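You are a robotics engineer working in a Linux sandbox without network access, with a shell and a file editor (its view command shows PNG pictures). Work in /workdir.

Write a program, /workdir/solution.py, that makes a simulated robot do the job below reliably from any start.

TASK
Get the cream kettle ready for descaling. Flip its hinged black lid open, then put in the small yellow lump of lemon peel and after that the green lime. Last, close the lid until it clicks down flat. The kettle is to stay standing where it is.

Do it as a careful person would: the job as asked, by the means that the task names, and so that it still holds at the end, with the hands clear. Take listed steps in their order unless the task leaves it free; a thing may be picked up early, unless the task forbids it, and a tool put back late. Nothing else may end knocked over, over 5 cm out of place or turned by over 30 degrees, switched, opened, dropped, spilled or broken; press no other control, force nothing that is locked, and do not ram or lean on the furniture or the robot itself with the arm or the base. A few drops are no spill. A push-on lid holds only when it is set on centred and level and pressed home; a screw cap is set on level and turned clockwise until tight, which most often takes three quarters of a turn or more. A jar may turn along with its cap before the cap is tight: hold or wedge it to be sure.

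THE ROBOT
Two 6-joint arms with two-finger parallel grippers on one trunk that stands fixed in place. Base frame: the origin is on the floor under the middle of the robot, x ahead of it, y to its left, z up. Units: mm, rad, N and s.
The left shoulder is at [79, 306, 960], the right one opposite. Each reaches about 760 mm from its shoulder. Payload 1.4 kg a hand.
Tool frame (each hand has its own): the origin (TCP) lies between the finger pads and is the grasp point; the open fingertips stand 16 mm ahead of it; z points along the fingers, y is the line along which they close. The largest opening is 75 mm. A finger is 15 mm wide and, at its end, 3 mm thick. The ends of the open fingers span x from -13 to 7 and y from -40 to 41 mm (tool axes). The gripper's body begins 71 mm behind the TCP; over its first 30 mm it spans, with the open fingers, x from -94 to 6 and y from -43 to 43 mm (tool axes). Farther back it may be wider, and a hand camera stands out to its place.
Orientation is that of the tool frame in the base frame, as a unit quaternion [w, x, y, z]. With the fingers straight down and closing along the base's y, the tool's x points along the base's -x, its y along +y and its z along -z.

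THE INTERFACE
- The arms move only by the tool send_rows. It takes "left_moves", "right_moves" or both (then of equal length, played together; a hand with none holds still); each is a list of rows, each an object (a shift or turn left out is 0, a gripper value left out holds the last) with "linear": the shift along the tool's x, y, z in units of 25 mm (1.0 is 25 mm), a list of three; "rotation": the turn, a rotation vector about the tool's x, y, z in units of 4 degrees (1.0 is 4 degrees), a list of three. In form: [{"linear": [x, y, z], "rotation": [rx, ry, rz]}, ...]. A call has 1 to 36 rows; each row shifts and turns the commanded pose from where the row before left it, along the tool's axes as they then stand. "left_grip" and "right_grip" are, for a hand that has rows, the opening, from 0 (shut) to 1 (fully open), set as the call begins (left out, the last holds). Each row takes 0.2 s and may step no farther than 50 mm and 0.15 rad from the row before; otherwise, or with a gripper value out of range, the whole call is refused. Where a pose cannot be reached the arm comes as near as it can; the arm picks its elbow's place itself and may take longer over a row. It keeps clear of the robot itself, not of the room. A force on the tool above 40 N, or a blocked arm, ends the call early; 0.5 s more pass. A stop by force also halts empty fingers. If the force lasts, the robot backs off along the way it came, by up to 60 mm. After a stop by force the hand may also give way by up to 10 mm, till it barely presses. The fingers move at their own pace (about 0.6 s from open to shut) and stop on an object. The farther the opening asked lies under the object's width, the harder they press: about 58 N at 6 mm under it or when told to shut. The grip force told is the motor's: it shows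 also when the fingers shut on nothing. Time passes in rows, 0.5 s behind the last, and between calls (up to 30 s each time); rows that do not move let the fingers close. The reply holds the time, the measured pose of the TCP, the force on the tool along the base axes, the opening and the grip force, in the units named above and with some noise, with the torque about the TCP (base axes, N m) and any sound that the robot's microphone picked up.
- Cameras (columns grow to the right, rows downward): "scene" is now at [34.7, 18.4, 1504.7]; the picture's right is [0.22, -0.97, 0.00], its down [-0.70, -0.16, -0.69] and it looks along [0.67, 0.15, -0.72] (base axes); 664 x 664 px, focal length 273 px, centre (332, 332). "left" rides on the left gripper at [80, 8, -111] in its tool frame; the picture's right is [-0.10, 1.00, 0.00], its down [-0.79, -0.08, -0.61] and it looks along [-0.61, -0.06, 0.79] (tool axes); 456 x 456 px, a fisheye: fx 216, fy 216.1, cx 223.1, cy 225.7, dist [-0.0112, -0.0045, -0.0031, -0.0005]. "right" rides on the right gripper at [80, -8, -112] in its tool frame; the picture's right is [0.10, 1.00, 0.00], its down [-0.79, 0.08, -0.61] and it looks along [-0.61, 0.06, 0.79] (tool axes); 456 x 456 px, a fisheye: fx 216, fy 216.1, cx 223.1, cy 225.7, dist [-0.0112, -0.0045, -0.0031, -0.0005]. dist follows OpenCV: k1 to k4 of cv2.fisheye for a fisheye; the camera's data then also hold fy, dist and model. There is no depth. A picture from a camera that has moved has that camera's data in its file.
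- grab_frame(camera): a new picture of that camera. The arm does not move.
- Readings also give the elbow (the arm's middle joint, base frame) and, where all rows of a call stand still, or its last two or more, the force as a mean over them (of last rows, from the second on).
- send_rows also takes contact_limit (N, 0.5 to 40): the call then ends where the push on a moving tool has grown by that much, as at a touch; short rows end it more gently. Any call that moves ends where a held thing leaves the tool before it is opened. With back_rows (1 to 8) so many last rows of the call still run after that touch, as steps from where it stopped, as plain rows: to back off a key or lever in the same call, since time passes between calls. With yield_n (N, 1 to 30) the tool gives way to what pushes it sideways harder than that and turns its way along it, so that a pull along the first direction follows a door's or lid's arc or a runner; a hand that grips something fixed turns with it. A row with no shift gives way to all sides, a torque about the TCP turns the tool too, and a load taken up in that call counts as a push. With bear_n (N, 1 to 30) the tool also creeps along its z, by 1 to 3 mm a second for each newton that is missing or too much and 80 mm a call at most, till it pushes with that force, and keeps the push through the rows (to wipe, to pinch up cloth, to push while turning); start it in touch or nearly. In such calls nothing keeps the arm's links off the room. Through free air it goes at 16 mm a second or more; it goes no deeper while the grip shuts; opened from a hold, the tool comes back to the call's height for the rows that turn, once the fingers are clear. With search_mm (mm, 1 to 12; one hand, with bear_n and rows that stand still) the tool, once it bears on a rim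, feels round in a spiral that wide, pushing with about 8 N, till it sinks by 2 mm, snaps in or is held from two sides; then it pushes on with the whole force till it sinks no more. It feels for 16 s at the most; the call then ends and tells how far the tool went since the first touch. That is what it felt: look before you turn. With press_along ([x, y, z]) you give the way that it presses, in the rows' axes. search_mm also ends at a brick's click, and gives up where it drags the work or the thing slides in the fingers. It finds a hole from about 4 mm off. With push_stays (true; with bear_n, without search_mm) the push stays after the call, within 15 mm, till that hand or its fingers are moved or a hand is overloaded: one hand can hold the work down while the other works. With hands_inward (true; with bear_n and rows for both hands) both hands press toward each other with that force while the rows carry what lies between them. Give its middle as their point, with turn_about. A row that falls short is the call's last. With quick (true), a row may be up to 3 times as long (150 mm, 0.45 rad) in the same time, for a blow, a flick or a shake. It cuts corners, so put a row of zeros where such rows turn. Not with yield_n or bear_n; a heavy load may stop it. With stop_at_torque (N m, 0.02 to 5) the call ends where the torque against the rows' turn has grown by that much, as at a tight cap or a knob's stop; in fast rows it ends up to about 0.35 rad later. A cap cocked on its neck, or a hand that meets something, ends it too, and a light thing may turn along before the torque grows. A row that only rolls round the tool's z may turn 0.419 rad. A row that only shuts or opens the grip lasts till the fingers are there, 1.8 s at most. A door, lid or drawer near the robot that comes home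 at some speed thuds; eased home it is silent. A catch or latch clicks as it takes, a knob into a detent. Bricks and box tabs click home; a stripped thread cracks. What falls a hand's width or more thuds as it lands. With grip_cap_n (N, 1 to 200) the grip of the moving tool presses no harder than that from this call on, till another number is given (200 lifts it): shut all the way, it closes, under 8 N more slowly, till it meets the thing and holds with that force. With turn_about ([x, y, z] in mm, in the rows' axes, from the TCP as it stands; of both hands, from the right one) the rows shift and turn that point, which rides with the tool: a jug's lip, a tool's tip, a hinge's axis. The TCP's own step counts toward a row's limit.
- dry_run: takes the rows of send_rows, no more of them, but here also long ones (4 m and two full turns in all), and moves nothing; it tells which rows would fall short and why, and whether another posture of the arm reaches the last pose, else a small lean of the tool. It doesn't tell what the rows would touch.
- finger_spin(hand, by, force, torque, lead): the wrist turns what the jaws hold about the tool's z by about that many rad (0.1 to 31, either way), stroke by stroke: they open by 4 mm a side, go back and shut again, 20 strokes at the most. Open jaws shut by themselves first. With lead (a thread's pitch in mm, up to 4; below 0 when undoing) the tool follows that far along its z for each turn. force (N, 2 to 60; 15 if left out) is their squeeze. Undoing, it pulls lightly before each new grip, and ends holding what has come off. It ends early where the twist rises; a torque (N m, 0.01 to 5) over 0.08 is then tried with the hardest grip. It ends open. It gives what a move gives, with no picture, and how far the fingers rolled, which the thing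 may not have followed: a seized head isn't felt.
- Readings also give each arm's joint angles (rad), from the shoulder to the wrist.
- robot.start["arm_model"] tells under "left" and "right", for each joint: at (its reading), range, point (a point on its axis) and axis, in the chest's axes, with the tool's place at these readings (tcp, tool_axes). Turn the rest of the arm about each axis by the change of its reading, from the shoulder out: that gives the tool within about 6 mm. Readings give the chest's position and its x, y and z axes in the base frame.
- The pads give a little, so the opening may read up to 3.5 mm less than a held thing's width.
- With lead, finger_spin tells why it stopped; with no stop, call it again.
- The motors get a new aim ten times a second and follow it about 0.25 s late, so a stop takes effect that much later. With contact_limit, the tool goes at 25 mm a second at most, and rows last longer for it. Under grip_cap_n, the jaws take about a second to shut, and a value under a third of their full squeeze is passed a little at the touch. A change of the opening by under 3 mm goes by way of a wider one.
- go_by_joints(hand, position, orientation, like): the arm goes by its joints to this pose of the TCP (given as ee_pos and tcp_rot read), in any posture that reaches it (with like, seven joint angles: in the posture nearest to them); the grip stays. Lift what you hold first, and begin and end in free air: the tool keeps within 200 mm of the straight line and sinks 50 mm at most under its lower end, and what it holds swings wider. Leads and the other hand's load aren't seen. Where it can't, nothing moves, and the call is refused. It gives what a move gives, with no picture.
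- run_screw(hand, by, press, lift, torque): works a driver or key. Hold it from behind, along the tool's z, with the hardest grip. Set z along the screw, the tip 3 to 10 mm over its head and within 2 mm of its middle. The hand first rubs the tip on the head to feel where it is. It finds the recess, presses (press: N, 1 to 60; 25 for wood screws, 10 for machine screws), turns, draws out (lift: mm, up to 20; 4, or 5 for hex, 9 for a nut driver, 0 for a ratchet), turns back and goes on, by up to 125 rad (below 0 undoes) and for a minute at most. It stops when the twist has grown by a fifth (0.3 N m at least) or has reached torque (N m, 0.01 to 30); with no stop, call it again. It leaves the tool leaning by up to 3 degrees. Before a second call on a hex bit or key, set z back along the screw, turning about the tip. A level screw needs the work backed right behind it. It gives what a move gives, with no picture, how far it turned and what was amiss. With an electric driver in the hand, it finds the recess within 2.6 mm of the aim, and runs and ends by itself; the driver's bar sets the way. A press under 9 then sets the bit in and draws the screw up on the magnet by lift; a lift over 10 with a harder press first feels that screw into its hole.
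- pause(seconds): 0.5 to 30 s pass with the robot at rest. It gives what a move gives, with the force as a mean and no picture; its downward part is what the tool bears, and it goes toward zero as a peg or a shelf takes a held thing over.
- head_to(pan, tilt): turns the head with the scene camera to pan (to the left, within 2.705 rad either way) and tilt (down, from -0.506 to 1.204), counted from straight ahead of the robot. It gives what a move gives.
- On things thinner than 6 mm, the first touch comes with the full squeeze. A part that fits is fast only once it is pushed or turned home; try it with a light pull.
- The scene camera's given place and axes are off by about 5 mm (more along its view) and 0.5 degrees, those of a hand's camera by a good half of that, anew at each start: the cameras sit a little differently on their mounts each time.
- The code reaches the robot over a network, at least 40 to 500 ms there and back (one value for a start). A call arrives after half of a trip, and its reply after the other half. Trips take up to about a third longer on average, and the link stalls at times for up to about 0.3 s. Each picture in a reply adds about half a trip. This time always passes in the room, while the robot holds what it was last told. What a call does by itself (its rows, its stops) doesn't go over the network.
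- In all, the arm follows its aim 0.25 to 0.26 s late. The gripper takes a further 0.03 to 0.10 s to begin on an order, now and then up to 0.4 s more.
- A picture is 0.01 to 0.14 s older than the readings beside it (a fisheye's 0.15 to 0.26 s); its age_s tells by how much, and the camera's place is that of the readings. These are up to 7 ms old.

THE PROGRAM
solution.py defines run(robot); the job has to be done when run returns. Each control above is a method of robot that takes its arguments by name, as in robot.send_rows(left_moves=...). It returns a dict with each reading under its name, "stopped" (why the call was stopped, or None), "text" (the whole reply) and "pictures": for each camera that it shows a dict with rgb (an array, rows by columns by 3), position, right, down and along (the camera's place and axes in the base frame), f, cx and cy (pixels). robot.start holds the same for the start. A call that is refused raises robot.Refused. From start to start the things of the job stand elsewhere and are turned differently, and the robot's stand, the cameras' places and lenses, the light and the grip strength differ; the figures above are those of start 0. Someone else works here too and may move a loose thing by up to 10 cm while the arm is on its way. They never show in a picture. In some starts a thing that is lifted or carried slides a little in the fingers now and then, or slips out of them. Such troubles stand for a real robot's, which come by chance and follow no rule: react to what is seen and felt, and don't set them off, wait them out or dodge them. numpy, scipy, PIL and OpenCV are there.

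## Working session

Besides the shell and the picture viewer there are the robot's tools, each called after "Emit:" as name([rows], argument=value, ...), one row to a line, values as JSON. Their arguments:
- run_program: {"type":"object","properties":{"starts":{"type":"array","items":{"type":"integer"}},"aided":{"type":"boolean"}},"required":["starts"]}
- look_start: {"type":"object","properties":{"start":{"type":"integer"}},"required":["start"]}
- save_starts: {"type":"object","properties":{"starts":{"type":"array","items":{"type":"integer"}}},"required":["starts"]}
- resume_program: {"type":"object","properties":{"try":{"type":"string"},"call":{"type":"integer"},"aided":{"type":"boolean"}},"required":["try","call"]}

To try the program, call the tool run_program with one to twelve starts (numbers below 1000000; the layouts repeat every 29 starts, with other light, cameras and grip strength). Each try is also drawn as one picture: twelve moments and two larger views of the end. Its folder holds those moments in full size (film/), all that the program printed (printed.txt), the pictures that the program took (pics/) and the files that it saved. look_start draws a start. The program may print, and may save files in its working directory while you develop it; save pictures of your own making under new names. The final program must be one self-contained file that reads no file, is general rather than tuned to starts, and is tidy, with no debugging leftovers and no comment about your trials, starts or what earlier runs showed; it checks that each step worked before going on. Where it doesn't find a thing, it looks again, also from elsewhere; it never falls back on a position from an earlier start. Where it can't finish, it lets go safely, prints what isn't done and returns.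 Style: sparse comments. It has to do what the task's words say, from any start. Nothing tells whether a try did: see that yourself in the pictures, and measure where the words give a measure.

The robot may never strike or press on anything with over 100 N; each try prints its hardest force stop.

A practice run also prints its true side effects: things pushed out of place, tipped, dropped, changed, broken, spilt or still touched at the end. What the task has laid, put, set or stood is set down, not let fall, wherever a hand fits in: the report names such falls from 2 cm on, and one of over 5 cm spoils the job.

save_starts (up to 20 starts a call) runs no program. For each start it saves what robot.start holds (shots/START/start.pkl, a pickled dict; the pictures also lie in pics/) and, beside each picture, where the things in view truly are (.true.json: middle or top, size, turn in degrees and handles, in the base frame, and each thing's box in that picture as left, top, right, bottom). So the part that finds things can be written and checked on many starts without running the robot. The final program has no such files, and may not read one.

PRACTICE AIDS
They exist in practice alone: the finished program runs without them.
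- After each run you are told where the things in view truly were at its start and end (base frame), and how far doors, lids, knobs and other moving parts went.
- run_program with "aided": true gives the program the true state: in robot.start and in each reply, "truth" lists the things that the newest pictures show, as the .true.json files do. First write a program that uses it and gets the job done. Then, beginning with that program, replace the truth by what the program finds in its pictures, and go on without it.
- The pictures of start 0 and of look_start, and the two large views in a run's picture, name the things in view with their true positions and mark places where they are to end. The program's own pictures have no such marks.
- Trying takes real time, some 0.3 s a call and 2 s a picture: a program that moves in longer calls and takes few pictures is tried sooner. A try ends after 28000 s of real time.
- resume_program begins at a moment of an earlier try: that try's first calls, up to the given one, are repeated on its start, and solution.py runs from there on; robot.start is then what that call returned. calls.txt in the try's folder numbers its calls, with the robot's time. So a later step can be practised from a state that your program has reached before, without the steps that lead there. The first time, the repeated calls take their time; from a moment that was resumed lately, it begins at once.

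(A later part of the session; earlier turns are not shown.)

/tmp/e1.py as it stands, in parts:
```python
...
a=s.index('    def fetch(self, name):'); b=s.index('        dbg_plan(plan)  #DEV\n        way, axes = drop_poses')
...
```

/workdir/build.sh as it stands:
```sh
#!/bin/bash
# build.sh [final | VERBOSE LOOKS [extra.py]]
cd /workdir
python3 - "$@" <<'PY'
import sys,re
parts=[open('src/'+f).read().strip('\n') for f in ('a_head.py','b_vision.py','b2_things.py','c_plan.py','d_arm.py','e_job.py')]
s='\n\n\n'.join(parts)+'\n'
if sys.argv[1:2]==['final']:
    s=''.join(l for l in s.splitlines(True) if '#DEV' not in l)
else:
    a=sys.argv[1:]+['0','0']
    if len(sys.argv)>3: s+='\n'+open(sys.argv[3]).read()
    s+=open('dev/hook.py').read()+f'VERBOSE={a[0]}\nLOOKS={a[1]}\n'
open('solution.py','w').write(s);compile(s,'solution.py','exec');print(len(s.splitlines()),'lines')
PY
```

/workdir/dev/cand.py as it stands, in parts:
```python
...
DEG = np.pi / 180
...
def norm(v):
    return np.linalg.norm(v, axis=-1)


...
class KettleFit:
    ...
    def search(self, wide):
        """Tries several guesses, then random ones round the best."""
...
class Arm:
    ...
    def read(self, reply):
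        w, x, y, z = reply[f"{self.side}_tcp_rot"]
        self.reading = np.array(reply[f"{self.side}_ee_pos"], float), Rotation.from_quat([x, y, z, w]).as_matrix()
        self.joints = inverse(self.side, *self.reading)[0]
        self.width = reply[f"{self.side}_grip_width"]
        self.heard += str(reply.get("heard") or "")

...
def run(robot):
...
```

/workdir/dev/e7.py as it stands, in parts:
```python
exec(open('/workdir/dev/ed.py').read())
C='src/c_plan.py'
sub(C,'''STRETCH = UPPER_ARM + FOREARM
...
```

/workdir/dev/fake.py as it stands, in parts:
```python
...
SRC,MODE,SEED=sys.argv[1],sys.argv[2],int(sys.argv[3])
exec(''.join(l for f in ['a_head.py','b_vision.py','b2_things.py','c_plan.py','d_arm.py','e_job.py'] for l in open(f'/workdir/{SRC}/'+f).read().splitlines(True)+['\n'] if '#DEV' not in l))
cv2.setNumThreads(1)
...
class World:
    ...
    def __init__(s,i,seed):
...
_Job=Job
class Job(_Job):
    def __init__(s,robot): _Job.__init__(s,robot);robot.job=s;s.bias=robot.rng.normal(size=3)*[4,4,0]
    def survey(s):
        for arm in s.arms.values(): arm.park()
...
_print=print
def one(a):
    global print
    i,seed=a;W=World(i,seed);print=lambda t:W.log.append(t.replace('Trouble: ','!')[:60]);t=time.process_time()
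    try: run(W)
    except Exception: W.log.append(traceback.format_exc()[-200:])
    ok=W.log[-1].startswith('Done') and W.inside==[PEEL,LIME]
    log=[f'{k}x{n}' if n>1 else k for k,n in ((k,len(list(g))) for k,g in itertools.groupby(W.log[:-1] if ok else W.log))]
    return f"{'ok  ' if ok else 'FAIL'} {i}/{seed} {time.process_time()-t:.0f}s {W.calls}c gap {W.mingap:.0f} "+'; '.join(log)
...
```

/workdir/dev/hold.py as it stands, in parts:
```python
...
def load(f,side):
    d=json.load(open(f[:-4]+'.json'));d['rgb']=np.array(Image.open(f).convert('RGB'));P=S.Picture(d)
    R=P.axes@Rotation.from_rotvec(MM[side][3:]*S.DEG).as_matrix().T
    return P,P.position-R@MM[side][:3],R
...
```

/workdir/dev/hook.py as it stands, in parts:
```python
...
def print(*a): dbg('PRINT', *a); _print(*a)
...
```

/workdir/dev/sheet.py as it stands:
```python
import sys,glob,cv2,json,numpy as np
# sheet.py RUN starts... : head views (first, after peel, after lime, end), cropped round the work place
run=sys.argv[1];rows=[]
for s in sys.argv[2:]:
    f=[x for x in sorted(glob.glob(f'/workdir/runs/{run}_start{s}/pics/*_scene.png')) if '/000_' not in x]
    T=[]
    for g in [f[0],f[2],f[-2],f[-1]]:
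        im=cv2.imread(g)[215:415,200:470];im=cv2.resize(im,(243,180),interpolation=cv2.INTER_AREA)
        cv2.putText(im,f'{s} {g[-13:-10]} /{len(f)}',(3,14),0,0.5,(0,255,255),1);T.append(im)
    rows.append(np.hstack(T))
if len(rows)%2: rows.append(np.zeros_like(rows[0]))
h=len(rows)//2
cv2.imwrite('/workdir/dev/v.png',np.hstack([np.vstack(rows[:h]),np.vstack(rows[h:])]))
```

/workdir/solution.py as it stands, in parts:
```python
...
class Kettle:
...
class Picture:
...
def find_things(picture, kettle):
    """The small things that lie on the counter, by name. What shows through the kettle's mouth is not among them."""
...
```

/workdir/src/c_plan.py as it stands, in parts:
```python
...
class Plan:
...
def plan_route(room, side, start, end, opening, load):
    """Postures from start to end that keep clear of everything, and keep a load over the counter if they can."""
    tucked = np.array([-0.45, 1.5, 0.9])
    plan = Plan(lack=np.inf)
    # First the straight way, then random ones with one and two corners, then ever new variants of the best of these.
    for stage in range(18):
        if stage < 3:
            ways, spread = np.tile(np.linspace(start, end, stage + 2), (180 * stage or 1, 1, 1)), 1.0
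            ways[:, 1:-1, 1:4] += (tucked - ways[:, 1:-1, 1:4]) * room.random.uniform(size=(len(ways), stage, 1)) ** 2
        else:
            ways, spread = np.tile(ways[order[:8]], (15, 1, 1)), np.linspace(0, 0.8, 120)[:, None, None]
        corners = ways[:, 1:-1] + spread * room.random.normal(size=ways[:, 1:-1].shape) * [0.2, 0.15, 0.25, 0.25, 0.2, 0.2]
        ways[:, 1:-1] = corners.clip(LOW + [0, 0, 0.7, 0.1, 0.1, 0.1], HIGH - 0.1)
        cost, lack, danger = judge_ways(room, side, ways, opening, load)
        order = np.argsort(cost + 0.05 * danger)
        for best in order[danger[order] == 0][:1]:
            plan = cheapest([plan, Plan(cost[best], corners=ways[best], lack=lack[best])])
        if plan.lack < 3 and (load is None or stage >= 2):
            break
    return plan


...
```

```bash
cd /workdir; (python3 dev/fake.py src plain 2 18/0 18/1 18/2 18/3 18/4 18/5 18/6 18/7 18/8 18/9 18/10 18/11 8/0 8/2 8/3 8/4 8/5 8/6 25/2 25/3 25/4 23/2 23/3 23/4 > dev/out/n_hard.txt 2>&1 &) ; python3 dev/sheet.py 042 307 308 310 311 316 318 298 337 313 315 300 337; cp dev/v.png dev/v1.png; ls runs/042_start298/pics | grep png | tr '\n' ' '; python3 - <<'E'
import sys,glob,json,numpy as np
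from PIL import Image
sys.path.insert(0,'dev');import final_b as S
np.set_printoptions(precision=0,suppress=True)
for f in sorted(glob.glob('runs/042_start298/pics/*_scene.png'))[1:]:
    d=json.load(open(f[:-4]+'.json'));d['rgb']=np.array(Image.open(f).convert('RGB'));P=S.Picture(d)
    print(f[-13:],{n:t.centre[:2] for n,t in S.find_things(P,S.Kettle([623,56,914],-150*S.DEG)).items()})
E
```

```text
000_left.png 000_right.png 000_scene.png 007_scene.png 010_left.png 012_left.png 019_left.png 025_scene.png 028_left.png 030_left.png 035_left.png 039_left.png 042_left.png 044_left.png 053_scene.png 056_right.png 060_scene.png 063_right.png 065_right.png 068_right.png 074_right.png 079_right.png 087_scene.png 090_left.png 092_left.png 097_left.png 101_left.png 104_left.png 107_left.png 115_scene.png 118_left.png 121_left.png 130_left.png 132_scene.png 007_scene.png {'lime': array([ 678., -278.]), 'lemon peel': array([537., 283.]), 'carrot end': array([ 551., -242.])}
025_scene.png {'lime': array([ 678., -278.]), 'lemon peel': array([537., 283.]), 'carrot end': array([ 551., -243.])}
053_scene.png {'lime': array([ 678., -278.]), 'carrot end': array([ 551., -243.])}
060_scene.png {'lime': array([ 678., -278.]), 'carrot end': array([ 551., -242.])}
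087_scene.png {'lime': array([ 543., -120.]), 'carrot end': array([ 551., -242.])}
115_scene.png {'carrot end': array([ 551., -242.])}
132_scene.png {'carrot end': array([ 551., -243.])}
```

View /workdir/dev/v1.png

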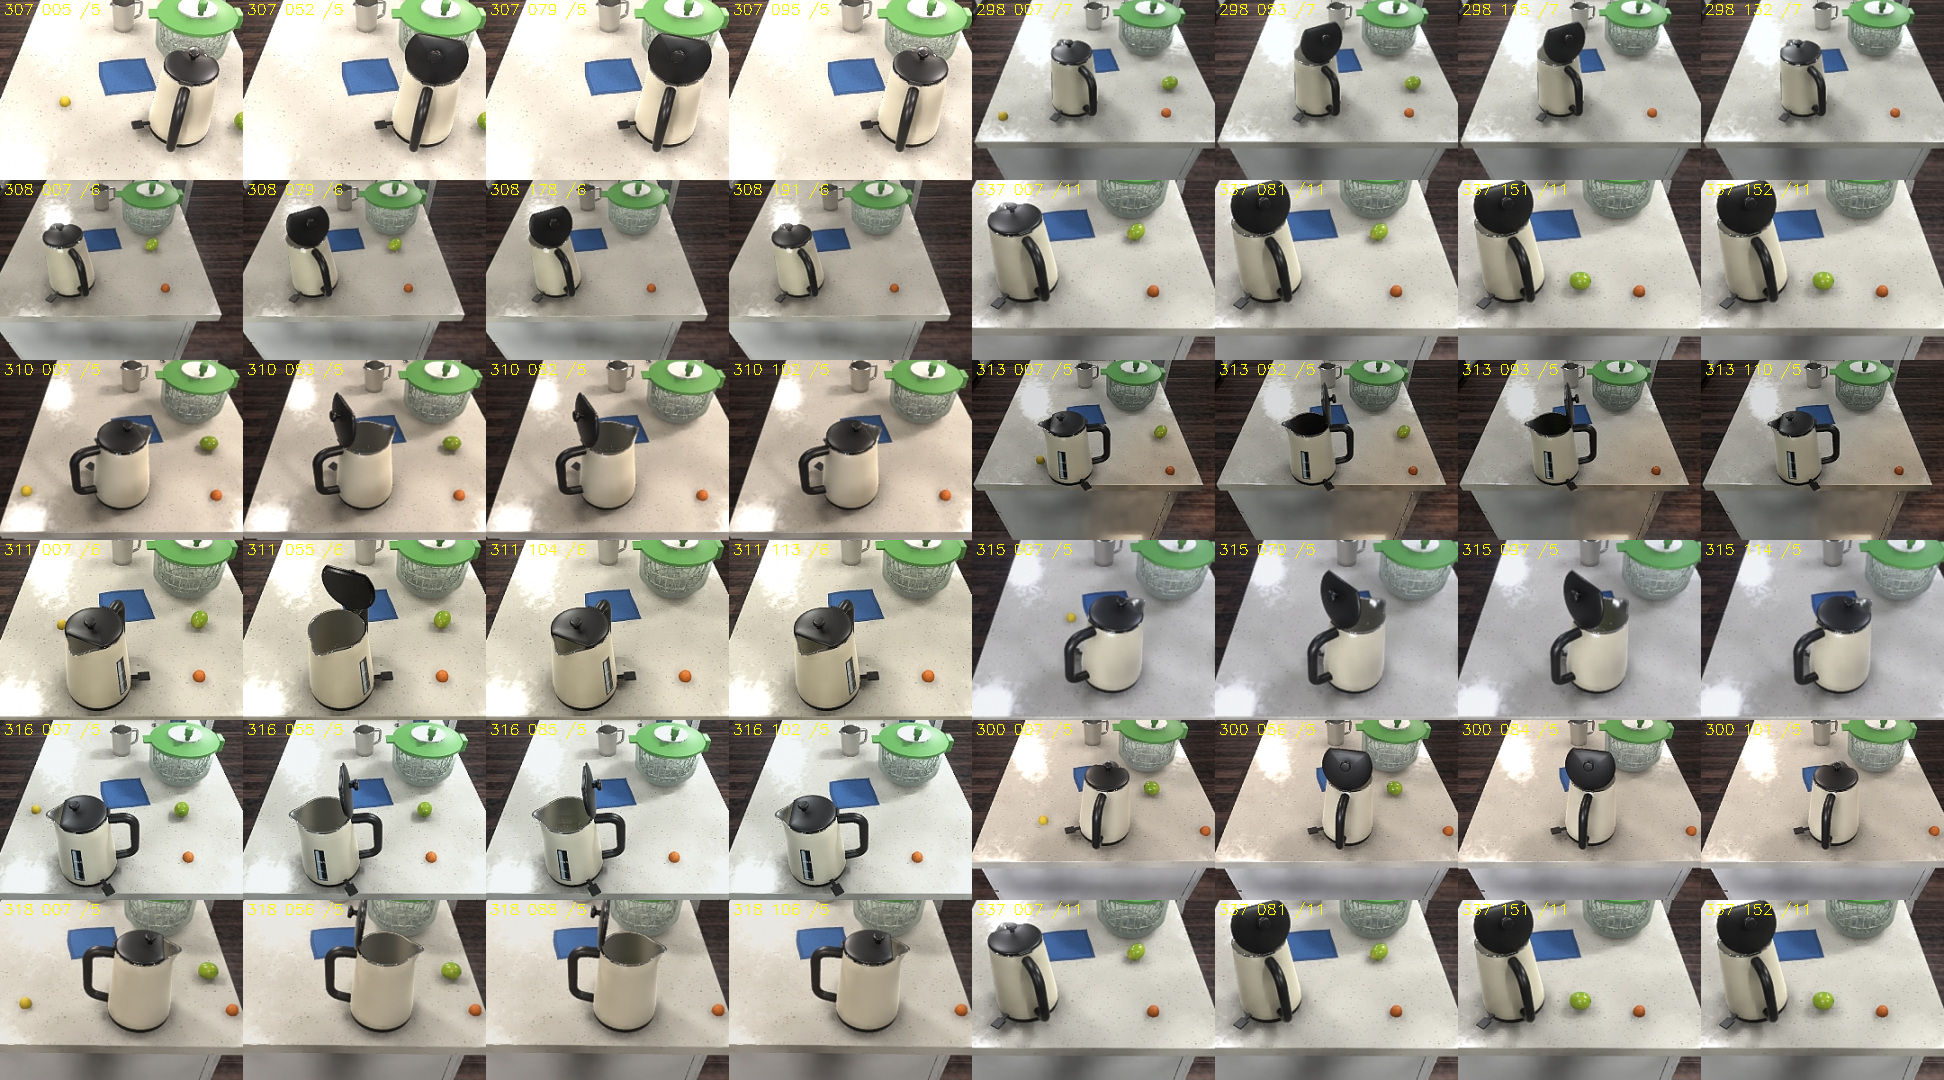

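```bash
cd /workdir; while pgrep -f dev/fake.py >/dev/null; do sleep 5; done; cut -c1-230 dev/out/n_hard.txt
```

```text
FAIL 18/0 37s 54c gap 4 dragx2; !the lime is not where it wasx3; !no hand can get at the limex4; Not done: put in the lime, close the lid.
ok   18/1 17s 75c gap 7 dragx4; lay [540.  -4.]
ok   18/2 25s 87c gap 3 dragx2; !no hand can get at the lemon peel; dragx4; lay [552. -40.]
ok   18/3 20s 79c gap 5 dragx5; lay [540.  -4.]
ok   18/4 24s 82c gap 5 dragx3; !the lime is not where it was; dragx2; lay [564. -28.]
ok   18/5 21s 80c gap 6 dragx5; lay [552. -40.]
ok   18/6 17s 77c gap 7 dragx4; lay [552. -40.]
ok   18/7 23s 87c gap 4 drag; !no hand can get at the lemon peel; dragx5; lay [552.  -4.]
ok   18/8 22s 81c gap 8 drag; !no hand can get at the lemon peel; dragx4; lay [552. -40.]
ok   18/9 21s 83c gap 5 dragx6; lay [540.  -4.]
ok   18/10 19s 84c gap 7 dragx6; lay [552. -40.]
ok   18/11 20s 75c gap 6 dragx4; lay [552. -28.]
ok   8/0 15s 59c gap 20 lay [ 576. -148.]
ok   8/2 11s 47c gap 31 
ok   8/3 11s 49c gap 36 
ok   8/4 10s 49c gap 26 
ok   8/5 11s 48c gap 31 
ok   8/6 10s 48c gap 20 
ok   25/2 19s 51c gap 22 drag
ok   25/3 19s 51c gap 20 drag
ok   25/4 24s 50c gap 33 !the lemon peel is not where it was
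ok   23/2 7s 49c gap 38 
ok   23/3 7s 49c gap 35 
ok   23/4 7s 48c gap 39 
```

```bash
cd /workdir; python3 - <<'E'
s=open('dev/fake.py').read()
s=s.replace("if '#DEV' not in l))","if '#DEV' not in l or (os.environ.get('DBG') and 'dbg(\"fetch' in l)))\ndef dbg(*a): _print(a[1],np.round(a[2],1).tolist(),{k:round(float(v),1) for k,v in a[3].items()},J.room.things[a[1]].centre,{k:(v.twist[3:]/DEG,v.shift) for k,v in J.arms.items()})")
s=s.replace("    def __init__(s,robot): _Job.__init__(s,robot);","    def __init__(s,robot):\n        global J;J=s;_Job.__init__(s,robot);")
s=s.replace("    try: run(W)","    if os.environ.get('DBG'): _print({k:v.twist/DEG for k,v in W.room.arms.items()})\n    try: run(W)")
open('dev/fake.py','w').write(s)
E
DBG=1 python3 dev/fake.py src plain 2 18/0 | sed 's/array//g' | cut -c1-250;  DBG=1 python3 dev/fake.py src plain 2 18/2 | sed 's/array//g'| cut -c1-250
```

```text
{'left': ([-0., -1.,  0., -3.,  5.,  2.]), 'right': ([-0.,  0.,  1.,  6., -2.,  2.])}
lemon peel [inf, inf] {'left': 3.2, 'right': inf} [785. 261. 922.] {'left': (([-2.,  4.,  1.]), ([-3.,  8.,  2.])), 'right': (([0., 0., 0.]), ([0., 0., 0.]))}
lemon peel [inf, inf] {'left': 3.2, 'right': inf} [770. 272. 922.] {'left': (([-2.,  4.,  1.]), ([1., 9., 4.])), 'right': (([0., 0., 0.]), ([0., 0., 0.]))}
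lemon peel [6.3, inf] {'left': 3.2, 'right': inf} [739. 290. 922.] {'left': (([-2.,  4.,  1.]), ([3., 6., 4.])), 'right': (([0., 0., 0.]), ([0., 0., 0.]))}
lime [inf, inf] {'left': 3.7, 'right': inf} [ 785. -125.  937.] {'left': (([-3.,  4.,  3.]), ([-6.,  2.,  3.])), 'right': (([0., 0., 0.]), ([0., 0., 0.]))}
lime [inf, inf] {'left': 3.8, 'right': inf} [ 784. -127.  937.] {'left': (([-3.,  4.,  3.]), ([-6.,  2.,  3.])), 'right': (([0., 0., 0.]), ([0., 0., 0.]))}
lime [inf, inf] {'left': 3.7, 'right': inf} [ 787. -127.  937.] {'left': (([-3.,  4.,  3.]), ([-6.,  2.,  3.])), 'right': (([0., 0., 0.]), ([0., 0., 0.]))}
lime [inf, inf] {'left': 3.7, 'right': inf} [ 787. -129.  937.] {'left': (([-3.,  4.,  3.]), ([-6.,  2.,  3.])), 'right': (([0., 0., 0.]), ([0., 0., 0.]))}
lime [inf, inf] {'left': 3.7, 'right': inf} [ 787. -129.  937.] {'left': (([-3.,  4.,  3.]), ([-6.,  2.,  3.])), 'right': (([0., 0., 0.]), ([-15.,  -4., -46.]))}
lime [inf, inf] {'left': 3.7, 'right': inf} [ 785. -129.  937.] {'left': (([-1.,  2.,  1.]), ([-2.,  1.,  1.])), 'right': (([0., 0., 0.]), ([ -6.,  -1., -18.]))}
lime [inf, inf] {'left': 3.7, 'right': inf} [ 785. -129.  937.] {'left': (([-1.,  2.,  1.]), ([-2.,  1.,  1.])), 'right': (([0., 0., 0.]), ([-19.,  -9., -44.]))}
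lime [inf, inf] {'left': 3.7, 'right': inf} [ 787. -126.  937.] {'left': (([-0.,  1.,  0.]), ([-1.,  0.,  0.])), 'right': (([0., 0., 0.]), ([ -8.,  -4., -18.]))}
lime [inf, inf] {'left': 3.7, 'right': inf} [ 787. -126.  937.] {'left': (([-0.,  1.,  0.]), ([-1.,  0.,  0.])), 'right': (([0., 0., 0.]), ([-16.,  -4., -42.]))}
lime [inf, inf] {'left': 3.7, 'right': inf} [ 783. -127.  937.] {'left': (([-0.,  0.,  0.]), ([-0.,  0.,  0.])), 'right': (([0., 0., 0.]), ([ -6.,  -2., -17.]))}
lime [inf, inf] {'left': 3.7, 'right': inf} [ 783. -127.  937.] {'left': (([-0.,  0.,  0.]), ([-0.,  0.,  0.])), 'right': (([0., 0., 0.]), ([-20.,  -5., -41.]))}
FAIL 18/0 33s 54c gap 4 dragx2; !the lime is not where it wasx3; !no hand can get at the limex4; Not done: put in the lime, close the lid.
{'left': ([ 0., -0.,  1.,  0.,  2.,  1.]), 'right': ([ 0.,  0., -0., -2.,  3.,  2.])}
lemon peel [inf, inf] {'left': 3.0, 'right': inf} [788. 257. 922.] {'left': (([1., 3., 1.]), ([1., 5., 1.])), 'right': (([0., 0., 0.]), ([0., 0., 0.]))}
lemon peel [inf, inf] {'left': 3.0, 'right': inf} [778. 262. 922.] {'left': (([1., 3., 1.]), ([-1.,  0.,  5.])), 'right': (([0., 0., 0.]), ([0., 0., 0.]))}
lemon peel [inf, inf] {'left': 3.0, 'right': inf} [767. 266. 922.] {'left': (([1., 3., 1.]), ([ 0., -0.,  7.])), 'right': (([0., 0., 0.]), ([0., 0., 0.]))}
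lemon peel [inf, inf] {'left': 2.9, 'right': inf} [770. 267. 922.] {'left': (([0., 1., 0.]), ([ 0., -0.,  3.])), 'right': (([0., 0., 0.]), ([0., 0., 0.]))}
lemon peel [inf, inf] {'left': 2.9, 'right': inf} [764. 271. 922.] {'left': (([0., 1., 0.]), ([2., 7., 3.])), 'right': (([0., 0., 0.]), ([0., 0., 0.]))}
lemon peel [4.3, inf] {'left': 2.9, 'right': inf} [726. 294. 922.] {'left': (([0., 1., 0.]), ([-0.,  7.,  3.])), 'right': (([0., 0., 0.]), ([0., 0., 0.]))}
lime [inf, inf] {'left': 3.7, 'right': inf} [ 789. -129.  937.] {'left': (([0., 2., 0.]), ([ 3.,  3., -3.])), 'right': (([0., 0., 0.]), ([0., 0., 0.]))}
lime [inf, inf] {'left': 3.7, 'right': inf} [ 777. -140.  937.] {'left': (([0., 2., 0.]), ([ 3.,  3., -3.])), 'right': (([0., 0., 0.]), ([ 2., 16., -0.]))}
lime [inf, 7.0] {'left': 3.7, 'right': inf} [ 758. -150.  937.] {'left': (([0., 2., 0.]), ([ 3.,  3., -3.])), 'right': (([0., 0., 0.]), ([ 3., 16.,  2.]))}
lime [0.6, 0.1] {'left': 3.7, 'right': inf} [546. -37. 937.] {'left': (([0., 2., 0.]), ([ 3.,  3., -3.])), 'right': (([0., 0., 0.]), ([ 5., 15.,  4.]))}
ok   18/2 22s 87c gap 3 dragx2; !no hand can get at the lemon peel; dragx4; lay [552. -40.]
```

```bash
cd /workdir; python3 - <<'E'
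import glob,re,numpy as np
np.set_printoptions(precision=0,suppress=True,linewidth=200)
A={True:[],False:[]};TW=[]
for f in sorted(glob.glob('runs/03[0234]*/log.txt')+glob.glob('runs/029*/log.txt')+glob.glob('runs/037*/log.txt')):
    learnt=set();side=None;fresh=False;seenfruit=set();last={}
    for l in open(f):
        m=re.search(r'\] sight (left|right)',l)
        if m: cur=m.group(1)
        m=re.search(r'learnt \[(.*?)\] \[(.*?)\]',l)
        if m: learnt.add(cur);last[cur]=np.array((m.group(1)+' '+m.group(2)).split(),float)
        m=re.search(r'\] plan \{.*side=(left|right).*hover',l)
        if m: side=m.group(1);fresh=True
        m=re.search(r'sight fruit (lemon peel|lime) \S+ \[(.*?)\]',l)
        if m and fresh:
            fresh=False
            if (side,m.group(1)) not in seenfruit: A[side in learnt].append(np.array(m.group(2).split(),float))
            seenfruit.add((side,m.group(1)))
    TW+=list(last.values())
for k,v in A.items():
    v=np.array(v);print('learnt' if k else 'unlearnt',len(v),'mean',v.mean(0),'sd',v.std(0),'norms',np.sort(np.linalg.norm(v,axis=1))[-12:])
TW=np.array(TW);np.set_printoptions(precision=1);print(len(TW),TW.mean(0),TW.std(0),np.abs(TW).max(0))
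E
```

```text
learnt 45 mean [ 0. -0.  2.] sd [6. 6. 3.] norms [11. 11. 12. 12. 12. 12. 13. 13. 15. 17. 18. 19.]
unlearnt 24 mean [-3. -0. -2.] sd [10.  8.  8.] norms [14. 15. 16. 17. 18. 18. 20. 20. 21. 23. 27. 30.]
59 [ 0.6  0.5  0.2 -0.5  0.7  0. ] [ 2.1  1.4  2.3 11.3  6.6  3.8] [ 4.7  3.6  6.  27.6 15.5 12.5]
```

```bash
cd /workdir; (for s in 1 2 3; do python3 dev/fake.py src slip $s > dev/out/n_slip$s.txt 2>&1; done; for s in 2 3; do python3 dev/fake.py src move $s > dev/out/n_move$s.txt 2>&1; done; echo done > dev/out/finished) > /dev/null 2>&1 &
sleep 575; ls dev/out
```

```text
n_hard.txt
n_slip1.txt
n_slip2.txt
v5_move.txt
v5_plain.txt
```

```bash
cd /workdir; for i in $(seq 115); do [ -f dev/out/finished ] && break; sleep 5; done; ls dev/out | tr '\n' ' '
```

```text
n_hard.txt n_move2.txt n_slip1.txt n_slip2.txt n_slip3.txt v5_move.txt v5_plain.txt 
```

```bash
cd /workdir; for i in $(seq 115); do [ -f dev/out/finished ] && break; sleep 5; done; cat dev/out/n_slip?.txt dev/out/n_move?.txt | cut -c1-4 | sort | uniq -c; grep -hE 'FAIL|!(there|no hand|the (left|right) (hand|arm f))|gap -|gap [0-5] ' dev/out/n_slip?.txt dev/out/n_move?.txt | sed 's/!the \(left\|right\) arm was stopped: the held thing left the tool/SLIP/; s/Not done.*//' | cut -c1-220
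```

```text
    145 ok  
ok   0/1 17s 61c gap 9 lemo->[719. 215.]; SLIP; !no hand can get at the lemon peelx2; drag
ok   27/1 12s 64c gap -0 drag; lemo->[652. 118.]; SLIP; drag
ok   18/2 29s 99c gap 3 dragx2; !no hand can get at the lemon peel; dragx2; lemo->[599. 339.]; SLIP; dragx3; lay [552. -40.]
ok   18/3 24s 91c gap 5 dragx5; lay [540.  -4.]; lime->[ 722. -167.]; SLIP; lay [540.  -4.]
ok   18/3 22s 74c gap 5 dragx3; lime->[ 715. -115.]; !the lime is not where it was; lay [540.  -4.]
```

```bash
cd /workdir; python3 - <<'E'
import sys;sys.path.insert(0,'dev');from ed import sub
sub('src/c_plan.py',"""    plan = Plan(lack=np.inf)
""","""    plan, promising = Plan(lack=np.inf), None
""")
sub('src/c_plan.py',"np.tile(ways[order[:8]], (15, 1, 1))","np.tile(promising, (15, 1, 1))")
sub('src/c_plan.py',"""        order = np.argsort(cost + 0.05 * danger)
        for best in order[danger[order] == 0][:1]:
            plan""","""        promising = ways[np.argsort(cost + 0.05 * danger)[:8]]
        best = np.argmin(np.where(danger == 0, cost, np.inf))
        if danger[best] == 0:
            plan""")
E
./build.sh final; cp solution.py dev/final_c.py; diff dev/final_b.py solution.py | grep '^>' ; python3 dev/r337.py final_c | grep -c 'route [0-9]'; python3 dev/fake.py src plain 4 18 8 4 25 | cut -c1-150; python3 -m pyflakes solution.py 2>&1 | head -3
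```

```text
1690 lines
>         self.random = np.random.default_rng(0)
> def judge_ways(room, side, ways, opening, load):
>     """For ways given by their corner postures: the cost, the clearance that is lacking, and how unsafe they are."""
>     legs = ways.shape[1] - 1
>     q = np.concatenate([np.linspace(ways[:, i], ways[:, i + 1], 48 // legs, endpoint=False, axis=1) for i in range(legs)]
>                        + [ways[:, -1:]], 1)
>     p, axes, _ = forward(side, q)
>     slack = inverse(side, p, axes)[1]
>     gap = np.concatenate([room.gap(side, part, opening, load).min(-1) for part in np.array_split(q, len(q) // 30 + 1)])
>     wanted = np.minimum(*[gap[0, i] - 4 + 0.15 * norm(p - p[0, i]) for i in (0, -1)]).clip(None, 40)
>     lack = np.maximum(wanted - gap, 0).max(1)
>     danger = np.maximum(np.minimum(wanted, 12) - gap, 0) + 100 * np.maximum(min(*slack[0, [0, -1]], 0.05) - 0.02 - slack, 0)
>     cost = norm(np.diff(ways, axis=1)).sum(1) + 0.15 * lack
>     if load is not None:
>         cost += np.sum(room.off_counter(p[:, 1:]) * norm(np.diff(p, axis=1)), 1) / 12000
>     return cost, lack, danger.sum(1)
> 
> 
>     tucked = np.array([-0.45, 1.5, 0.9])
>     plan, promising = Plan(lack=np.inf), None
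>     # First the straight way, then random ones with one and two corners, then ever new variants of the best of these.
>     for stage in range(18):
>         if stage < 3:
>             ways, spread = np.tile(np.linspace(start, end, stage + 2), (180 * stage or 1, 1, 1)), 1.0
>             ways[:, 1:-1, 1:4] += (tucked - ways[:, 1:-1, 1:4]) * room.random.uniform(size=(len(ways), stage, 1)) ** 2
>         else:
>             ways, spread = np.tile(promising, (15, 1, 1)), np.linspace(0, 0.8, 120)[:, None, None]
>         corners = ways[:, 1:-1] + spread * room.random.normal(size=ways[:, 1:-1].shape) * [0.2, 0.15, 0.25, 0.25, 0.2, 0.2]
>         ways[:, 1:-1] = corners.clip(LOW + [0, 0, 0.7, 0.1, 0.1, 0.1], HIGH - 0.1)
>         cost, lack, danger = judge_ways(room, side, ways, opening, load)
>         promising = ways[np.argsort(cost + 0.05 * danger)[:8]]
>         best = np.argmin(np.where(danger == 0, cost, np.inf))
>         if danger[best] == 0:
>             plan = cheapest([plan, Plan(cost[best], corners=ways[best], lack=lack[best])])
>         if plan.lack < 3 and (load is None or stage >= 2):
>             break
24
ok   18/4 28s 82c gap 5 dragx3; !the lime is not where it was; dragx2; lay [564. -28.]
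ok   8/4 11s 49c gap 26 
ok   4/4 17s 53c gap 33 
ok   25/4 33s 50c gap 33 !the lemon peel is not where it was
python3.13: No module named pyflakes
```

Emit:
run_program(starts=[366,395,424,356,385,348,349,350,351,352,353,354], aided=false)

```text
start 366: the program ran to its end; ended at 316 s after 158 calls; force stops 0; side effects: none; picture: runs/043_start366/film.png
truly, at the start (base frame, mm): kettle lid middle [599.0, 167.0, 1113.0], turned to -0.0 degrees (shut 0.0, open 82.0); lemon peel middle [786.0, 255.0, 925.0], turned 80.0 degrees; kettle middle [575.0, 153.0, 1012.0], turned -150.0 degrees; lime middle [786.0, -132.0, 937.0], turned -48.0 degrees; kettle switch middle [506.0, 225.0, 936.0], turned to -0.0 degrees (shut 0.0, open 14.0); carrot end middle [560.0, -156.0, 925.0], turned 0.0 degrees; top snack drawer middle [685.0, 215.0, 746.0], slid to 0.0 (shut 0.0, open 475.0)
truly, at the end (base frame, mm): kettle lid middle [596.0, 164.0, 1113.0], turned to -0.0 degrees (shut 0.0, open 82.0); kettle middle [571.0, 152.0, 1012.0], turned -153.0 degrees; kettle switch middle [506.0, 227.0, 936.0], turned to 0.0 degrees (shut 0.0, open 14.0)
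truly, parts that move: kettle lid turns from 0 (shut) to 82 (open) degrees: -0 at the start, -0 to 82 on the way, -0 at the end; kettle switch turns from 0 (shut) to 14 (open) degrees: -0 at the start, -0 to -0 on the way, 0 at the end; top snack drawer slides from 0 (shut) to 475 (open) mm: 0 at the start, 0 to 0 on the way, 0 at the end; top utensil drawer slides from 0 (shut) to 475 (open) mm: 0 at the start, 0 to 0 on the way, 0 at the end; salad spinner lid turns from 0 (shut) to 100 (open) degrees: -0 at the start, -0 to -0 on the way, -0 at the end; salad spinner crank turns from 0 (shut) to 360 (open) degrees: 0 at the start, 0 to 0 on the way, 0 at the end; spinner basket turns from 0 (shut) to 360 (open) degrees: 0 at the start, 0 to 0 on the way, 0 at the end; middle snack drawer slides from 0 (shut) to 475 (open) mm: 0 at the start, 0 to 0 on the way, 0 at the end
Done: the lemon peel and the lime are in the kettle, and its lid is shut.

start 395: the program ran to its end; ended at 306 s after 146 calls; force stops 0; side effects: none; picture: runs/043_start395/film.png
truly, at the start (base frame, mm): kettle lid middle [599.0, 167.0, 1113.0], turned to -0.0 degrees (shut 0.0, open 82.0); lemon peel middle [786.0, 255.0, 925.0], turned 80.0 degrees; kettle middle [575.0, 153.0, 1012.0], turned -150.0 degrees; lime middle [786.0, -132.0, 937.0], turned -48.0 degrees; kettle switch middle [506.0, 225.0, 936.0], turned to -0.0 degrees (shut 0.0, open 14.0); carrot end middle [560.0, -156.0, 925.0], turned 0.0 degrees; top snack drawer middle [685.0, 215.0, 746.0], slid to 0.0 (shut 0.0, open 475.0)
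truly, at the end (base frame, mm): kettle lid middle [597.0, 164.0, 1113.0], turned to -0.0 degrees (shut 0.0, open 82.0); kettle middle [572.0, 152.0, 1012.0], turned -153.0 degrees; kettle switch middle [506.0, 227.0, 936.0], turned to 0.0 degrees (shut 0.0, open 14.0)
truly, parts that move: kettle lid turns from 0 (shut) to 82 (open) degrees: -0 at the start, -0 to 81.9 on the way, -0 at the end; kettle switch turns from 0 (shut) to 14 (open) degrees: -0 at the start, -0 to -0 on the way, 0 at the end; top snack drawer slides from 0 (shut) to 475 (open) mm: 0 at the start, 0 to 0 on the way, 0 at the end; top utensil drawer slides from 0 (shut) to 475 (open) mm: 0 at the start, 0 to 0 on the way, 0 at the end; salad spinner lid turns from 0 (shut) to 100 (open) degrees: -0 at the start, -0 to -0 on the way, -0 at the end; salad spinner crank turns from 0 (shut) to 360 (open) degrees: 0 at the start, 0 to 0 on the way, 0 at the end; spinner basket turns from 0 (shut) to 360 (open) degrees: 0 at the start, 0 to 0 on the way, 0 at the end; middle snack drawer slides from 0 (shut) to 475 (open) mm: 0 at the start, 0 to 0 on the way, 0 at the end
Done: the lemon peel and the lime are in the kettle, and its lid is shut.

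start 424: the program ran to its end; ended at 304 s after 146 calls; force stops 0; side effects: none; picture: runs/043_start424/film.png
truly, at the start (base frame, mm): kettle lid middle [599.0, 167.0, 1113.0], turned to -0.0 degrees (shut 0.0, open 82.0); lemon peel middle [786.0, 255.0, 925.0], turned 80.0 degrees; kettle middle [575.0, 153.0, 1012.0], turned -150.0 degrees; lime middle [786.0, -132.0, 937.0], turned -48.0 degrees; kettle switch middle [506.0, 225.0, 936.0], turned to -0.0 degrees (shut 0.0, open 14.0); carrot end middle [560.0, -156.0, 925.0], turned 0.0 degrees; top snack drawer middle [685.0, 215.0, 746.0], slid to 0.0 (shut 0.0, open 475.0)
truly, at the end (base frame, mm): kettle lid middle [599.0, 166.0, 1113.0], turned to -0.0 degrees (shut 0.0, open 82.0); kettle middle [574.0, 153.0, 1012.0], turned -151.0 degrees; kettle switch middle [506.0, 225.0, 936.0], turned to 0.0 degrees (shut 0.0, open 14.0)
truly, parts that move: kettle lid turns from 0 (shut) to 82 (open) degrees: -0 at the start, -0 to 82 on the way, -0 at the end; kettle switch turns from 0 (shut) to 14 (open) degrees: -0 at the start, -0 to -0 on the way, 0 at the end; top snack drawer slides from 0 (shut) to 475 (open) mm: 0 at the start, 0 to 0 on the way, 0 at the end; top utensil drawer slides from 0 (shut) to 475 (open) mm: 0 at the start, 0 to 0 on the way, 0 at the end; salad spinner lid turns from 0 (shut) to 100 (open) degrees: -0 at the start, -0 to -0 on the way, -0 at the end; salad spinner crank turns from 0 (shut) to 360 (open) degrees: 0 at the start, 0 to 0 on the way, 0 at the end; spinner basket turns from 0 (shut) to 360 (open) degrees: 0 at the start, 0 to 0 on the way, 0 at the end; middle snack drawer slides from 0 (shut) to 475 (open) mm: 0 at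 the start, 0 to 0 on the way, 0 at the end
Done: the lemon peel and the lime are in the kettle, and its lid is shut.

start 356: the program ran to its end; ended at 213 s after 102 calls; force stops 0; side effects: none; picture: runs/043_start356/film.png
truly, at the start (base frame, mm): kettle lid middle [620.0, 55.0, 1113.0], turned to -0.0 degrees (shut 0.0, open 82.0); lemon peel middle [546.0, 286.0, 925.0], turned -80.0 degrees; kettle middle [596.0, 41.0, 1012.0], turned -150.0 degrees; lime middle [689.0, -277.0, 937.0], turned -72.0 degrees; carrot end middle [560.0, -242.0, 925.0], turned 0.0 degrees; kettle switch middle [527.0, 114.0, 936.0], turned to -0.0 degrees (shut 0.0, open 14.0); top snack drawer middle [685.0, 115.0, 746.0], slid to 0.0 (shut 0.0, open 475.0)
truly, at the end (base frame, mm): kettle lid middle [619.0, 54.0, 1113.0], turned to -0.0 degrees (shut 0.0, open 82.0); kettle middle [594.0, 41.0, 1012.0], turned -152.0 degrees; carrot end middle [560.0, -242.0, 925.0], turned 0.0 degrees
truly, parts that move: kettle lid turns from 0 (shut) to 82 (open) degrees: -0 at the start, -0 to 82 on the way, -0 at the end; kettle switch turns from 0 (shut) to 14 (open) degrees: -0 at the start, -0 to -0 on the way, 0 at the end; top snack drawer slides from 0 (shut) to 475 (open) mm: 0 at the start, 0 to 0 on the way, 0 at the end; salad spinner crank turns from 0 (shut) to 360 (open) degrees: 0 at the start, 0 to 0 on the way, 0 at the end; spinner basket turns from 0 (shut) to 360 (open) degrees: 0 at the start, 0 to 0 on the way, 0 at the end; salad spinner lid turns from 0 (shut) to 100 (open) degrees: -0 at the start, -0 to -0 on the way, -0 at the end
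Done: the lemon peel and the lime are in the kettle, and its lid is shut.

start 385: the program ran to its end; ended at 237 s after 105 calls; force stops 0; side effects: none; picture: runs/043_start385/film.png
truly, at the start (base frame, mm): kettle lid middle [620.0, 55.0, 1113.0], turned to -0.0 degrees (shut 0.0, open 82.0); lemon peel middle [546.0, 286.0, 925.0], turned -80.0 degrees; kettle middle [596.0, 41.0, 1012.0], turned -150.0 degrees; lime middle [689.0, -277.0, 937.0], turned -72.0 degrees; carrot end middle [560.0, -242.0, 925.0], turned 0.0 degrees; kettle switch middle [527.0, 114.0, 936.0], turned to -0.0 degrees (shut 0.0, open 14.0); top snack drawer middle [685.0, 115.0, 746.0], slid to 0.0 (shut 0.0, open 475.0)
truly, at the end (base frame, mm): kettle lid middle [619.0, 54.0, 1113.0], turned to -0.0 degrees (shut 0.0, open 82.0); kettle middle [594.0, 41.0, 1012.0], turned -152.0 degrees; carrot end middle [560.0, -242.0, 925.0], turned 0.0 degrees
truly, parts that move: kettle lid turns from 0 (shut) to 82 (open) degrees: -0 at the start, -0 to 82 on the way, -0 at the end; kettle switch turns from 0 (shut) to 14 (open) degrees: -0 at the start, -0 to -0 on the way, 0 at the end; top snack drawer slides from 0 (shut) to 475 (open) mm: 0 at the start, 0 to 0 on the way, 0 at the end; salad spinner crank turns from 0 (shut) to 360 (open) degrees: 0 at the start, 0 to 0 on the way, 0 at the end; spinner basket turns from 0 (shut) to 360 (open) degrees: 0 at the start, 0 to 0 on the way, 0 at the end; salad spinner lid turns from 0 (shut) to 100 (open) degrees: -0 at the start, -0 to -0 on the way, -0 at the end
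Trouble: the lime is not where it was
Done: the lemon peel and the lime are in the kettle, and its lid is shut.

start 348: the program ran to its end; ended at 158 s after 78 calls; force stops 0; side effects: none; picture: runs/043_start348/film.png
truly, at the start (base frame, mm): kettle lid middle [539.0, 141.0, 1113.0], turned to -0.0 degrees (shut 0.0, open 82.0); lemon peel middle [687.0, 300.0, 925.0], turned -94.0 degrees; kettle middle [540.0, 169.0, 1012.0], turned 90.0 degrees; lime middle [455.0, -43.0, 937.0], turned 169.0 degrees; carrot end middle [460.0, -142.0, 925.0], turned 0.0 degrees; kettle switch middle [637.0, 193.0, 936.0], turned to -0.0 degrees (shut 0.0, open 14.0); top snack drawer middle [585.0, 115.0, 746.0], slid to 0.0 (shut 0.0, open 475.0)
truly, at the end (base frame, mm): kettle lid middle [539.0, 142.0, 1113.0], turned to -0.0 degrees (shut 0.0, open 82.0); kettle middle [540.0, 170.0, 1012.0], turned 90.0 degrees; carrot end middle [460.0, -142.0, 925.0], turned 0.0 degrees
truly, parts that move: kettle lid turns from 0 (shut) to 82 (open) degrees: -0 at the start, -0 to 82 on the way, -0 at the end; kettle switch turns from 0 (shut) to 14 (open) degrees: -0 at the start, -0 to -0 on the way, 0 at the end; top snack drawer slides from 0 (shut) to 475 (open) mm: 0 at the start, 0 to 0 on the way, 0 at the end; top utensil drawer slides from 0 (shut) to 475 (open) mm: 0 at the start, 0 to 0 on the way, 0 at the end
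Done: the lemon peel and the lime are in the kettle, and its lid is shut.

start 349: the program ran to its end; ended at 174 s after 90 calls; force stops 0; side effects: none; picture: runs/043_start349/film.png
truly, at the start (base frame, mm): kettle lid middle [552.0, -83.0, 1113.0], turned to -0.0 degrees (shut 0.0, open 82.0); lemon peel middle [583.0, 133.0, 925.0], turned 171.0 degrees; kettle middle [557.0, -55.0, 1012.0], turned 81.0 degrees; lime middle [660.0, -266.0, 937.0], turned -73.0 degrees; carrot end middle [409.0, -320.0, 925.0], turned 0.0 degrees; top snack drawer middle [585.0, 115.0, 746.0], slid to 0.0 (shut 0.0, open 475.0)
truly, at the end (base frame, mm): kettle lid middle [553.0, -82.0, 1113.0], turned to -0.0 degrees (shut 0.0, open 82.0); kettle middle [557.0, -54.0, 1012.0], turned 82.0 degrees; carrot end middle [409.0, -320.0, 925.0], turned 0.0 degrees
truly, parts that move: kettle lid turns from 0 (shut) to 82 (open) degrees: -0 at the start, -0 to 82 on the way, -0 at the end; top snack drawer slides from 0 (shut) to 475 (open) mm: 0 at the start, 0 to 0 on the way, 0 at the end; salad spinner crank turns from 0 (shut) to 360 (open) degrees: 0 at the start, 0 to 0 on the way, 0 at the end; salad spinner lid turns from 0 (shut) to 100 (open) degrees: -0 at the start, -0 to -0 on the way, -0 at the end; spinner basket turns from 0 (shut) to 360 (open) degrees: 0 at the start, 0 to 0 on the way, 0 at the end; kettle switch turns from 0 (shut) to 14 (open) degrees: -0 at the start, -0 to -0 on the way, 0 at the end; middle snack drawer slides from 0 (shut) to 475 (open) mm: 0 at the start, 0 to 0 on the way, 0 at the end
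Done: the lemon peel and the lime are in the kettle, and its lid is shut.

start 350: the program ran to its end; ended at 161 s after 81 calls; force stops 0; side effects: none; picture: runs/043_start350/film.png
truly, at the start (base frame, mm): kettle lid middle [539.0, 137.0, 1113.0], turned to -0.0 degrees (shut 0.0, open 82.0); lemon peel middle [661.0, 289.0, 925.0], turned -175.0 degrees; kettle middle [540.0, 165.0, 1012.0], turned 90.0 degrees; lime middle [528.0, -16.0, 937.0], turned -157.0 degrees; carrot end middle [460.0, -146.0, 925.0], turned 0.0 degrees; top snack drawer middle [585.0, 115.0, 746.0], slid to 0.0 (shut 0.0, open 475.0)
truly, at the end (base frame, mm): kettle lid middle [539.0, 137.0, 1113.0], turned to -0.0 degrees (shut 0.0, open 82.0); kettle middle [540.0, 165.0, 1012.0], turned 90.0 degrees; carrot end middle [460.0, -146.0, 925.0], turned 0.0 degrees
truly, parts that move: kettle lid turns from 0 (shut) to 82 (open) degrees: -0 at the start, -0 to 82 on the way, -0 at the end; top snack drawer slides from 0 (shut) to 475 (open) mm: 0 at the start, 0 to 0 on the way, 0 at the end; kettle switch turns from 0 (shut) to 14 (open) degrees: 0 at the start, 0 to 0 on the way, 0 at the end; top utensil drawer slides from 0 (shut) to 475 (open) mm: 0 at the start, 0 to 0 on the way, 0 at the end; spinner basket turns from 0 (shut) to 360 (open) degrees: 0 at the start, 0 to 0 on the way, 0 at the end; salad spinner crank turns from 0 (shut) to 360 (open) degrees: 0 at the start, 0 to 0 on the way, 0 at the end; salad spinner lid turns from 0 (shut) to 100 (open) degrees: -0 at the start, -0 to -0 on the way, -0 at the end
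Done: the lemon peel and the lime are in the kettle, and its lid is shut.

start 351: the program ran to its end; ended at 201 s after 83 calls; force stops 0; side effects: none; picture: runs/043_start351/film.png
truly, at the start (base frame, mm): kettle lid middle [414.0, -61.0, 1113.0], turned to -0.0 degrees (shut 0.0, open 82.0); lemon peel middle [510.0, 208.0, 925.0], turned 170.0 degrees; kettle middle [412.0, -89.0, 1012.0], turned -94.0 degrees; lime middle [646.0, -239.0, 937.0], turned -38.0 degrees; carrot end middle [460.0, -362.0, 925.0], turned 0.0 degrees; kettle switch middle [314.0, -107.0, 936.0], turned to -0.0 degrees (shut 0.0, open 14.0); top snack drawer middle [585.0, 115.0, 746.0], slid to 0.0 (shut 0.0, open 475.0)
truly, at the end (base frame, mm): kettle lid middle [414.0, -62.0, 1113.0], turned to -0.0 degrees (shut 0.0, open 82.0); lemon peel middle [424.0, -110.0, 953.0], turned 49.0 degrees; kettle middle [412.0, -89.0, 1012.0], turned -94.0 degrees; carrot end middle [460.0, -362.0, 925.0], turned 0.0 degrees; kettle switch middle [314.0, -107.0, 936.0], turned to 0.0 degrees (shut 0.0, open 14.0)
truly, parts that move: kettle lid turns from 0 (shut) to 82 (open) degrees: -0 at the start, -0 to 82 on the way, -0 at the end; kettle switch turns from 0 (shut) to 14 (open) degrees: -0 at the start, -0 to -0 on the way, 0 at the end; top snack drawer slides from 0 (shut) to 475 (open) mm: 0 at the start, 0 to 0 on the way, 0 at the end; spinner basket turns from 0 (shut) to 360 (open) degrees: 0 at the start, 0 to 0 on the way, 0 at the end; salad spinner crank turns from 0 (shut) to 360 (open) degrees: 0 at the start, 0 to 0 on the way, 0 at the end; salad spinner lid turns from 0 (shut) to 100 (open) degrees: -0 at the start, -0 to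 -0 on the way, -0 at the end
Done: the lemon peel and the lime are in the kettle, and its lid is shut.

start 352: the program ran to its end; ended at 198 s after 88 calls; force stops 0; side effects: none; picture: runs/043_start352/film.png
truly, at the start (base frame, mm): kettle lid middle [501.0, 3.0, 1113.0], turned to -0.0 degrees (shut 0.0, open 82.0); lemon peel middle [530.0, 138.0, 925.0], turned 88.0 degrees; kettle middle [529.0, 5.0, 1012.0], turned 5.0 degrees; lime middle [609.0, -224.0, 937.0], turned -155.0 degrees; carrot end middle [460.0, -231.0, 925.0], turned 0.0 degrees; top snack drawer middle [585.0, 65.0, 746.0], slid to 0.0 (shut 0.0, open 475.0); kettle switch middle [561.0, -90.0, 936.0], turned to -0.0 degrees (shut 0.0, open 14.0)
truly, at the end (base frame, mm): kettle lid middle [501.0, 3.0, 1113.0], turned to -0.0 degrees (shut 0.0, open 82.0); kettle middle [529.0, 5.0, 1012.0], turned 5.0 degrees; carrot end middle [460.0, -231.0, 925.0], turned 0.0 degrees
truly, parts that move: kettle lid turns from 0 (shut) to 82 (open) degrees: -0 at the start, -0 to 81.9 on the way, -0 at the end; top snack drawer slides from 0 (shut) to 475 (open) mm: 0 at the start, 0 to 0 on the way, 0 at the end; kettle switch turns from 0 (shut) to 14 (open) degrees: -0 at the start, -0 to -0 on the way, 0 at the end; salad spinner crank turns from 0 (shut) to 360 (open) degrees: 0 at the start, 0 to 0 on the way, 0 at the end; spinner basket turns from 0 (shut) to 360 (open) degrees: 0 at the start, 0 to 0 on the way, 0 at the end; salad spinner lid turns from 0 (shut) to 100 (open) degrees: -0 at the start, -0 to -0 on the way, -0 at the end
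Done: the lemon peel and the lime are in the kettle, and its lid is shut.

start 353: the program ran to its end; ended at 189 s after 81 calls; force stops 0; side effects: none; picture: runs/043_start353/film.png
truly, at the start (base frame, mm): kettle lid middle [460.0, -118.0, 1113.0], turned to -0.0 degrees (shut 0.0, open 82.0); lemon peel middle [579.0, 57.0, 925.0], turned 164.0 degrees; kettle middle [488.0, -120.0, 1012.0], turned -4.0 degrees; lime middle [553.0, -383.0, 937.0], turned -6.0 degrees; carrot end middle [350.0, -370.0, 925.0], turned 0.0 degrees; kettle switch middle [505.0, -218.0, 936.0], turned to -0.0 degrees (shut 0.0, open 14.0); top snack drawer middle [535.0, 65.0, 746.0], slid to 0.0 (shut 0.0, open 475.0)
truly, at the end (base frame, mm): kettle lid middle [460.0, -118.0, 1113.0], turned to -0.0 degrees (shut 0.0, open 82.0); lemon peel middle [503.0, -147.0, 953.0], turned 68.0 degrees; kettle middle [488.0, -120.0, 1012.0], turned -4.0 degrees; lime middle [475.0, -112.0, 951.0], turned 12.0 degrees; carrot end middle [350.0, -370.0, 925.0], turned 0.0 degrees; kettle switch middle [505.0, -218.0, 936.0], turned to 0.0 degrees (shut 0.0, open 14.0)
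truly, parts that move: kettle lid turns from 0 (shut) to 82 (open) degrees: -0 at the start, -0 to 81.9 on the way, -0 at the end; kettle switch turns from 0 (shut) to 14 (open) degrees: -0 at the start, -0 to -0 on the way, 0 at the end; top snack drawer slides from 0 (shut) to 475 (open) mm: 0 at the start, 0 to 0 on the way, 0 at the end; salad spinner crank turns from 0 (shut) to 360 (open) degrees: 0 at the start, 0 to 0 on the way, 0 at the end; salad spinner lid turns from 0 (shut) to 100 (open) degrees: -0 at the start, -0 to -0 on the way, -0 at the end; spinner basket turns from 0 (shut) to 360 (open) degrees: 0 at the start, 0 to 0 on the way, 0 at the end; middle snack drawer slides from 0 (shut) to 475 (open) mm: 0 at the start, 0 to 0 on the way, 0 at the end
Done: the lemon peel and the lime are in the kettle, and its lid is shut.

start 354: the program ran to its end; ended at 156 s after 81 calls; force stops 0; side effects: none; picture: runs/043_start354/film.png
truly, at the start (base frame, mm): kettle lid middle [450.0, 54.0, 1113.0], turned to -0.0 degrees (shut 0.0, open 82.0); lemon peel middle [567.0, 307.0, 925.0], turned 130.0 degrees; kettle middle [466.0, 77.0, 1012.0], turned 57.0 degrees; lime middle [680.0, -194.0, 937.0], turned 97.0 degrees; carrot end middle [460.0, -215.0, 925.0], turned 0.0 degrees; top snack drawer middle [585.0, 165.0, 746.0], slid to 0.0 (shut 0.0, open 475.0); kettle switch middle [560.0, 45.0, 936.0], turned to -0.0 degrees (shut 0.0, open 14.0)
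truly, at the end (base frame, mm): kettle lid middle [450.0, 54.0, 1113.0], turned to -0.0 degrees (shut 0.0, open 82.0); kettle middle [466.0, 78.0, 1012.0], turned 57.0 degrees; carrot end middle [460.0, -215.0, 925.0], turned 0.0 degrees
truly, parts that move: kettle lid turns from 0 (shut) to 82 (open) degrees: -0 at the start, -0 to 82 on the way, -0 at the end; top snack drawer slides from 0 (shut) to 475 (open) mm: 0 at the start, 0 to 0 on the way, 0 at the end; kettle switch turns from 0 (shut) to 14 (open) degrees: -0 at the start, -0 to -0 on the way, 0 at the end; spinner basket turns from 0 (shut) to 360 (open) degrees: 0 at the start, 0 to 0 on the way, 0 at the end; salad spinner crank turns from 0 (shut) to 360 (open) degrees: 0 at the start, 0 to 0 on the way, 0 at the end; salad spinner lid turns from 0 (shut) to 100 (open) degrees: -0 at the start, -0 to -0 on the way, -0 at the end
Done: the lemon peel and the lime are in the kettle, and its lid is shut.
```

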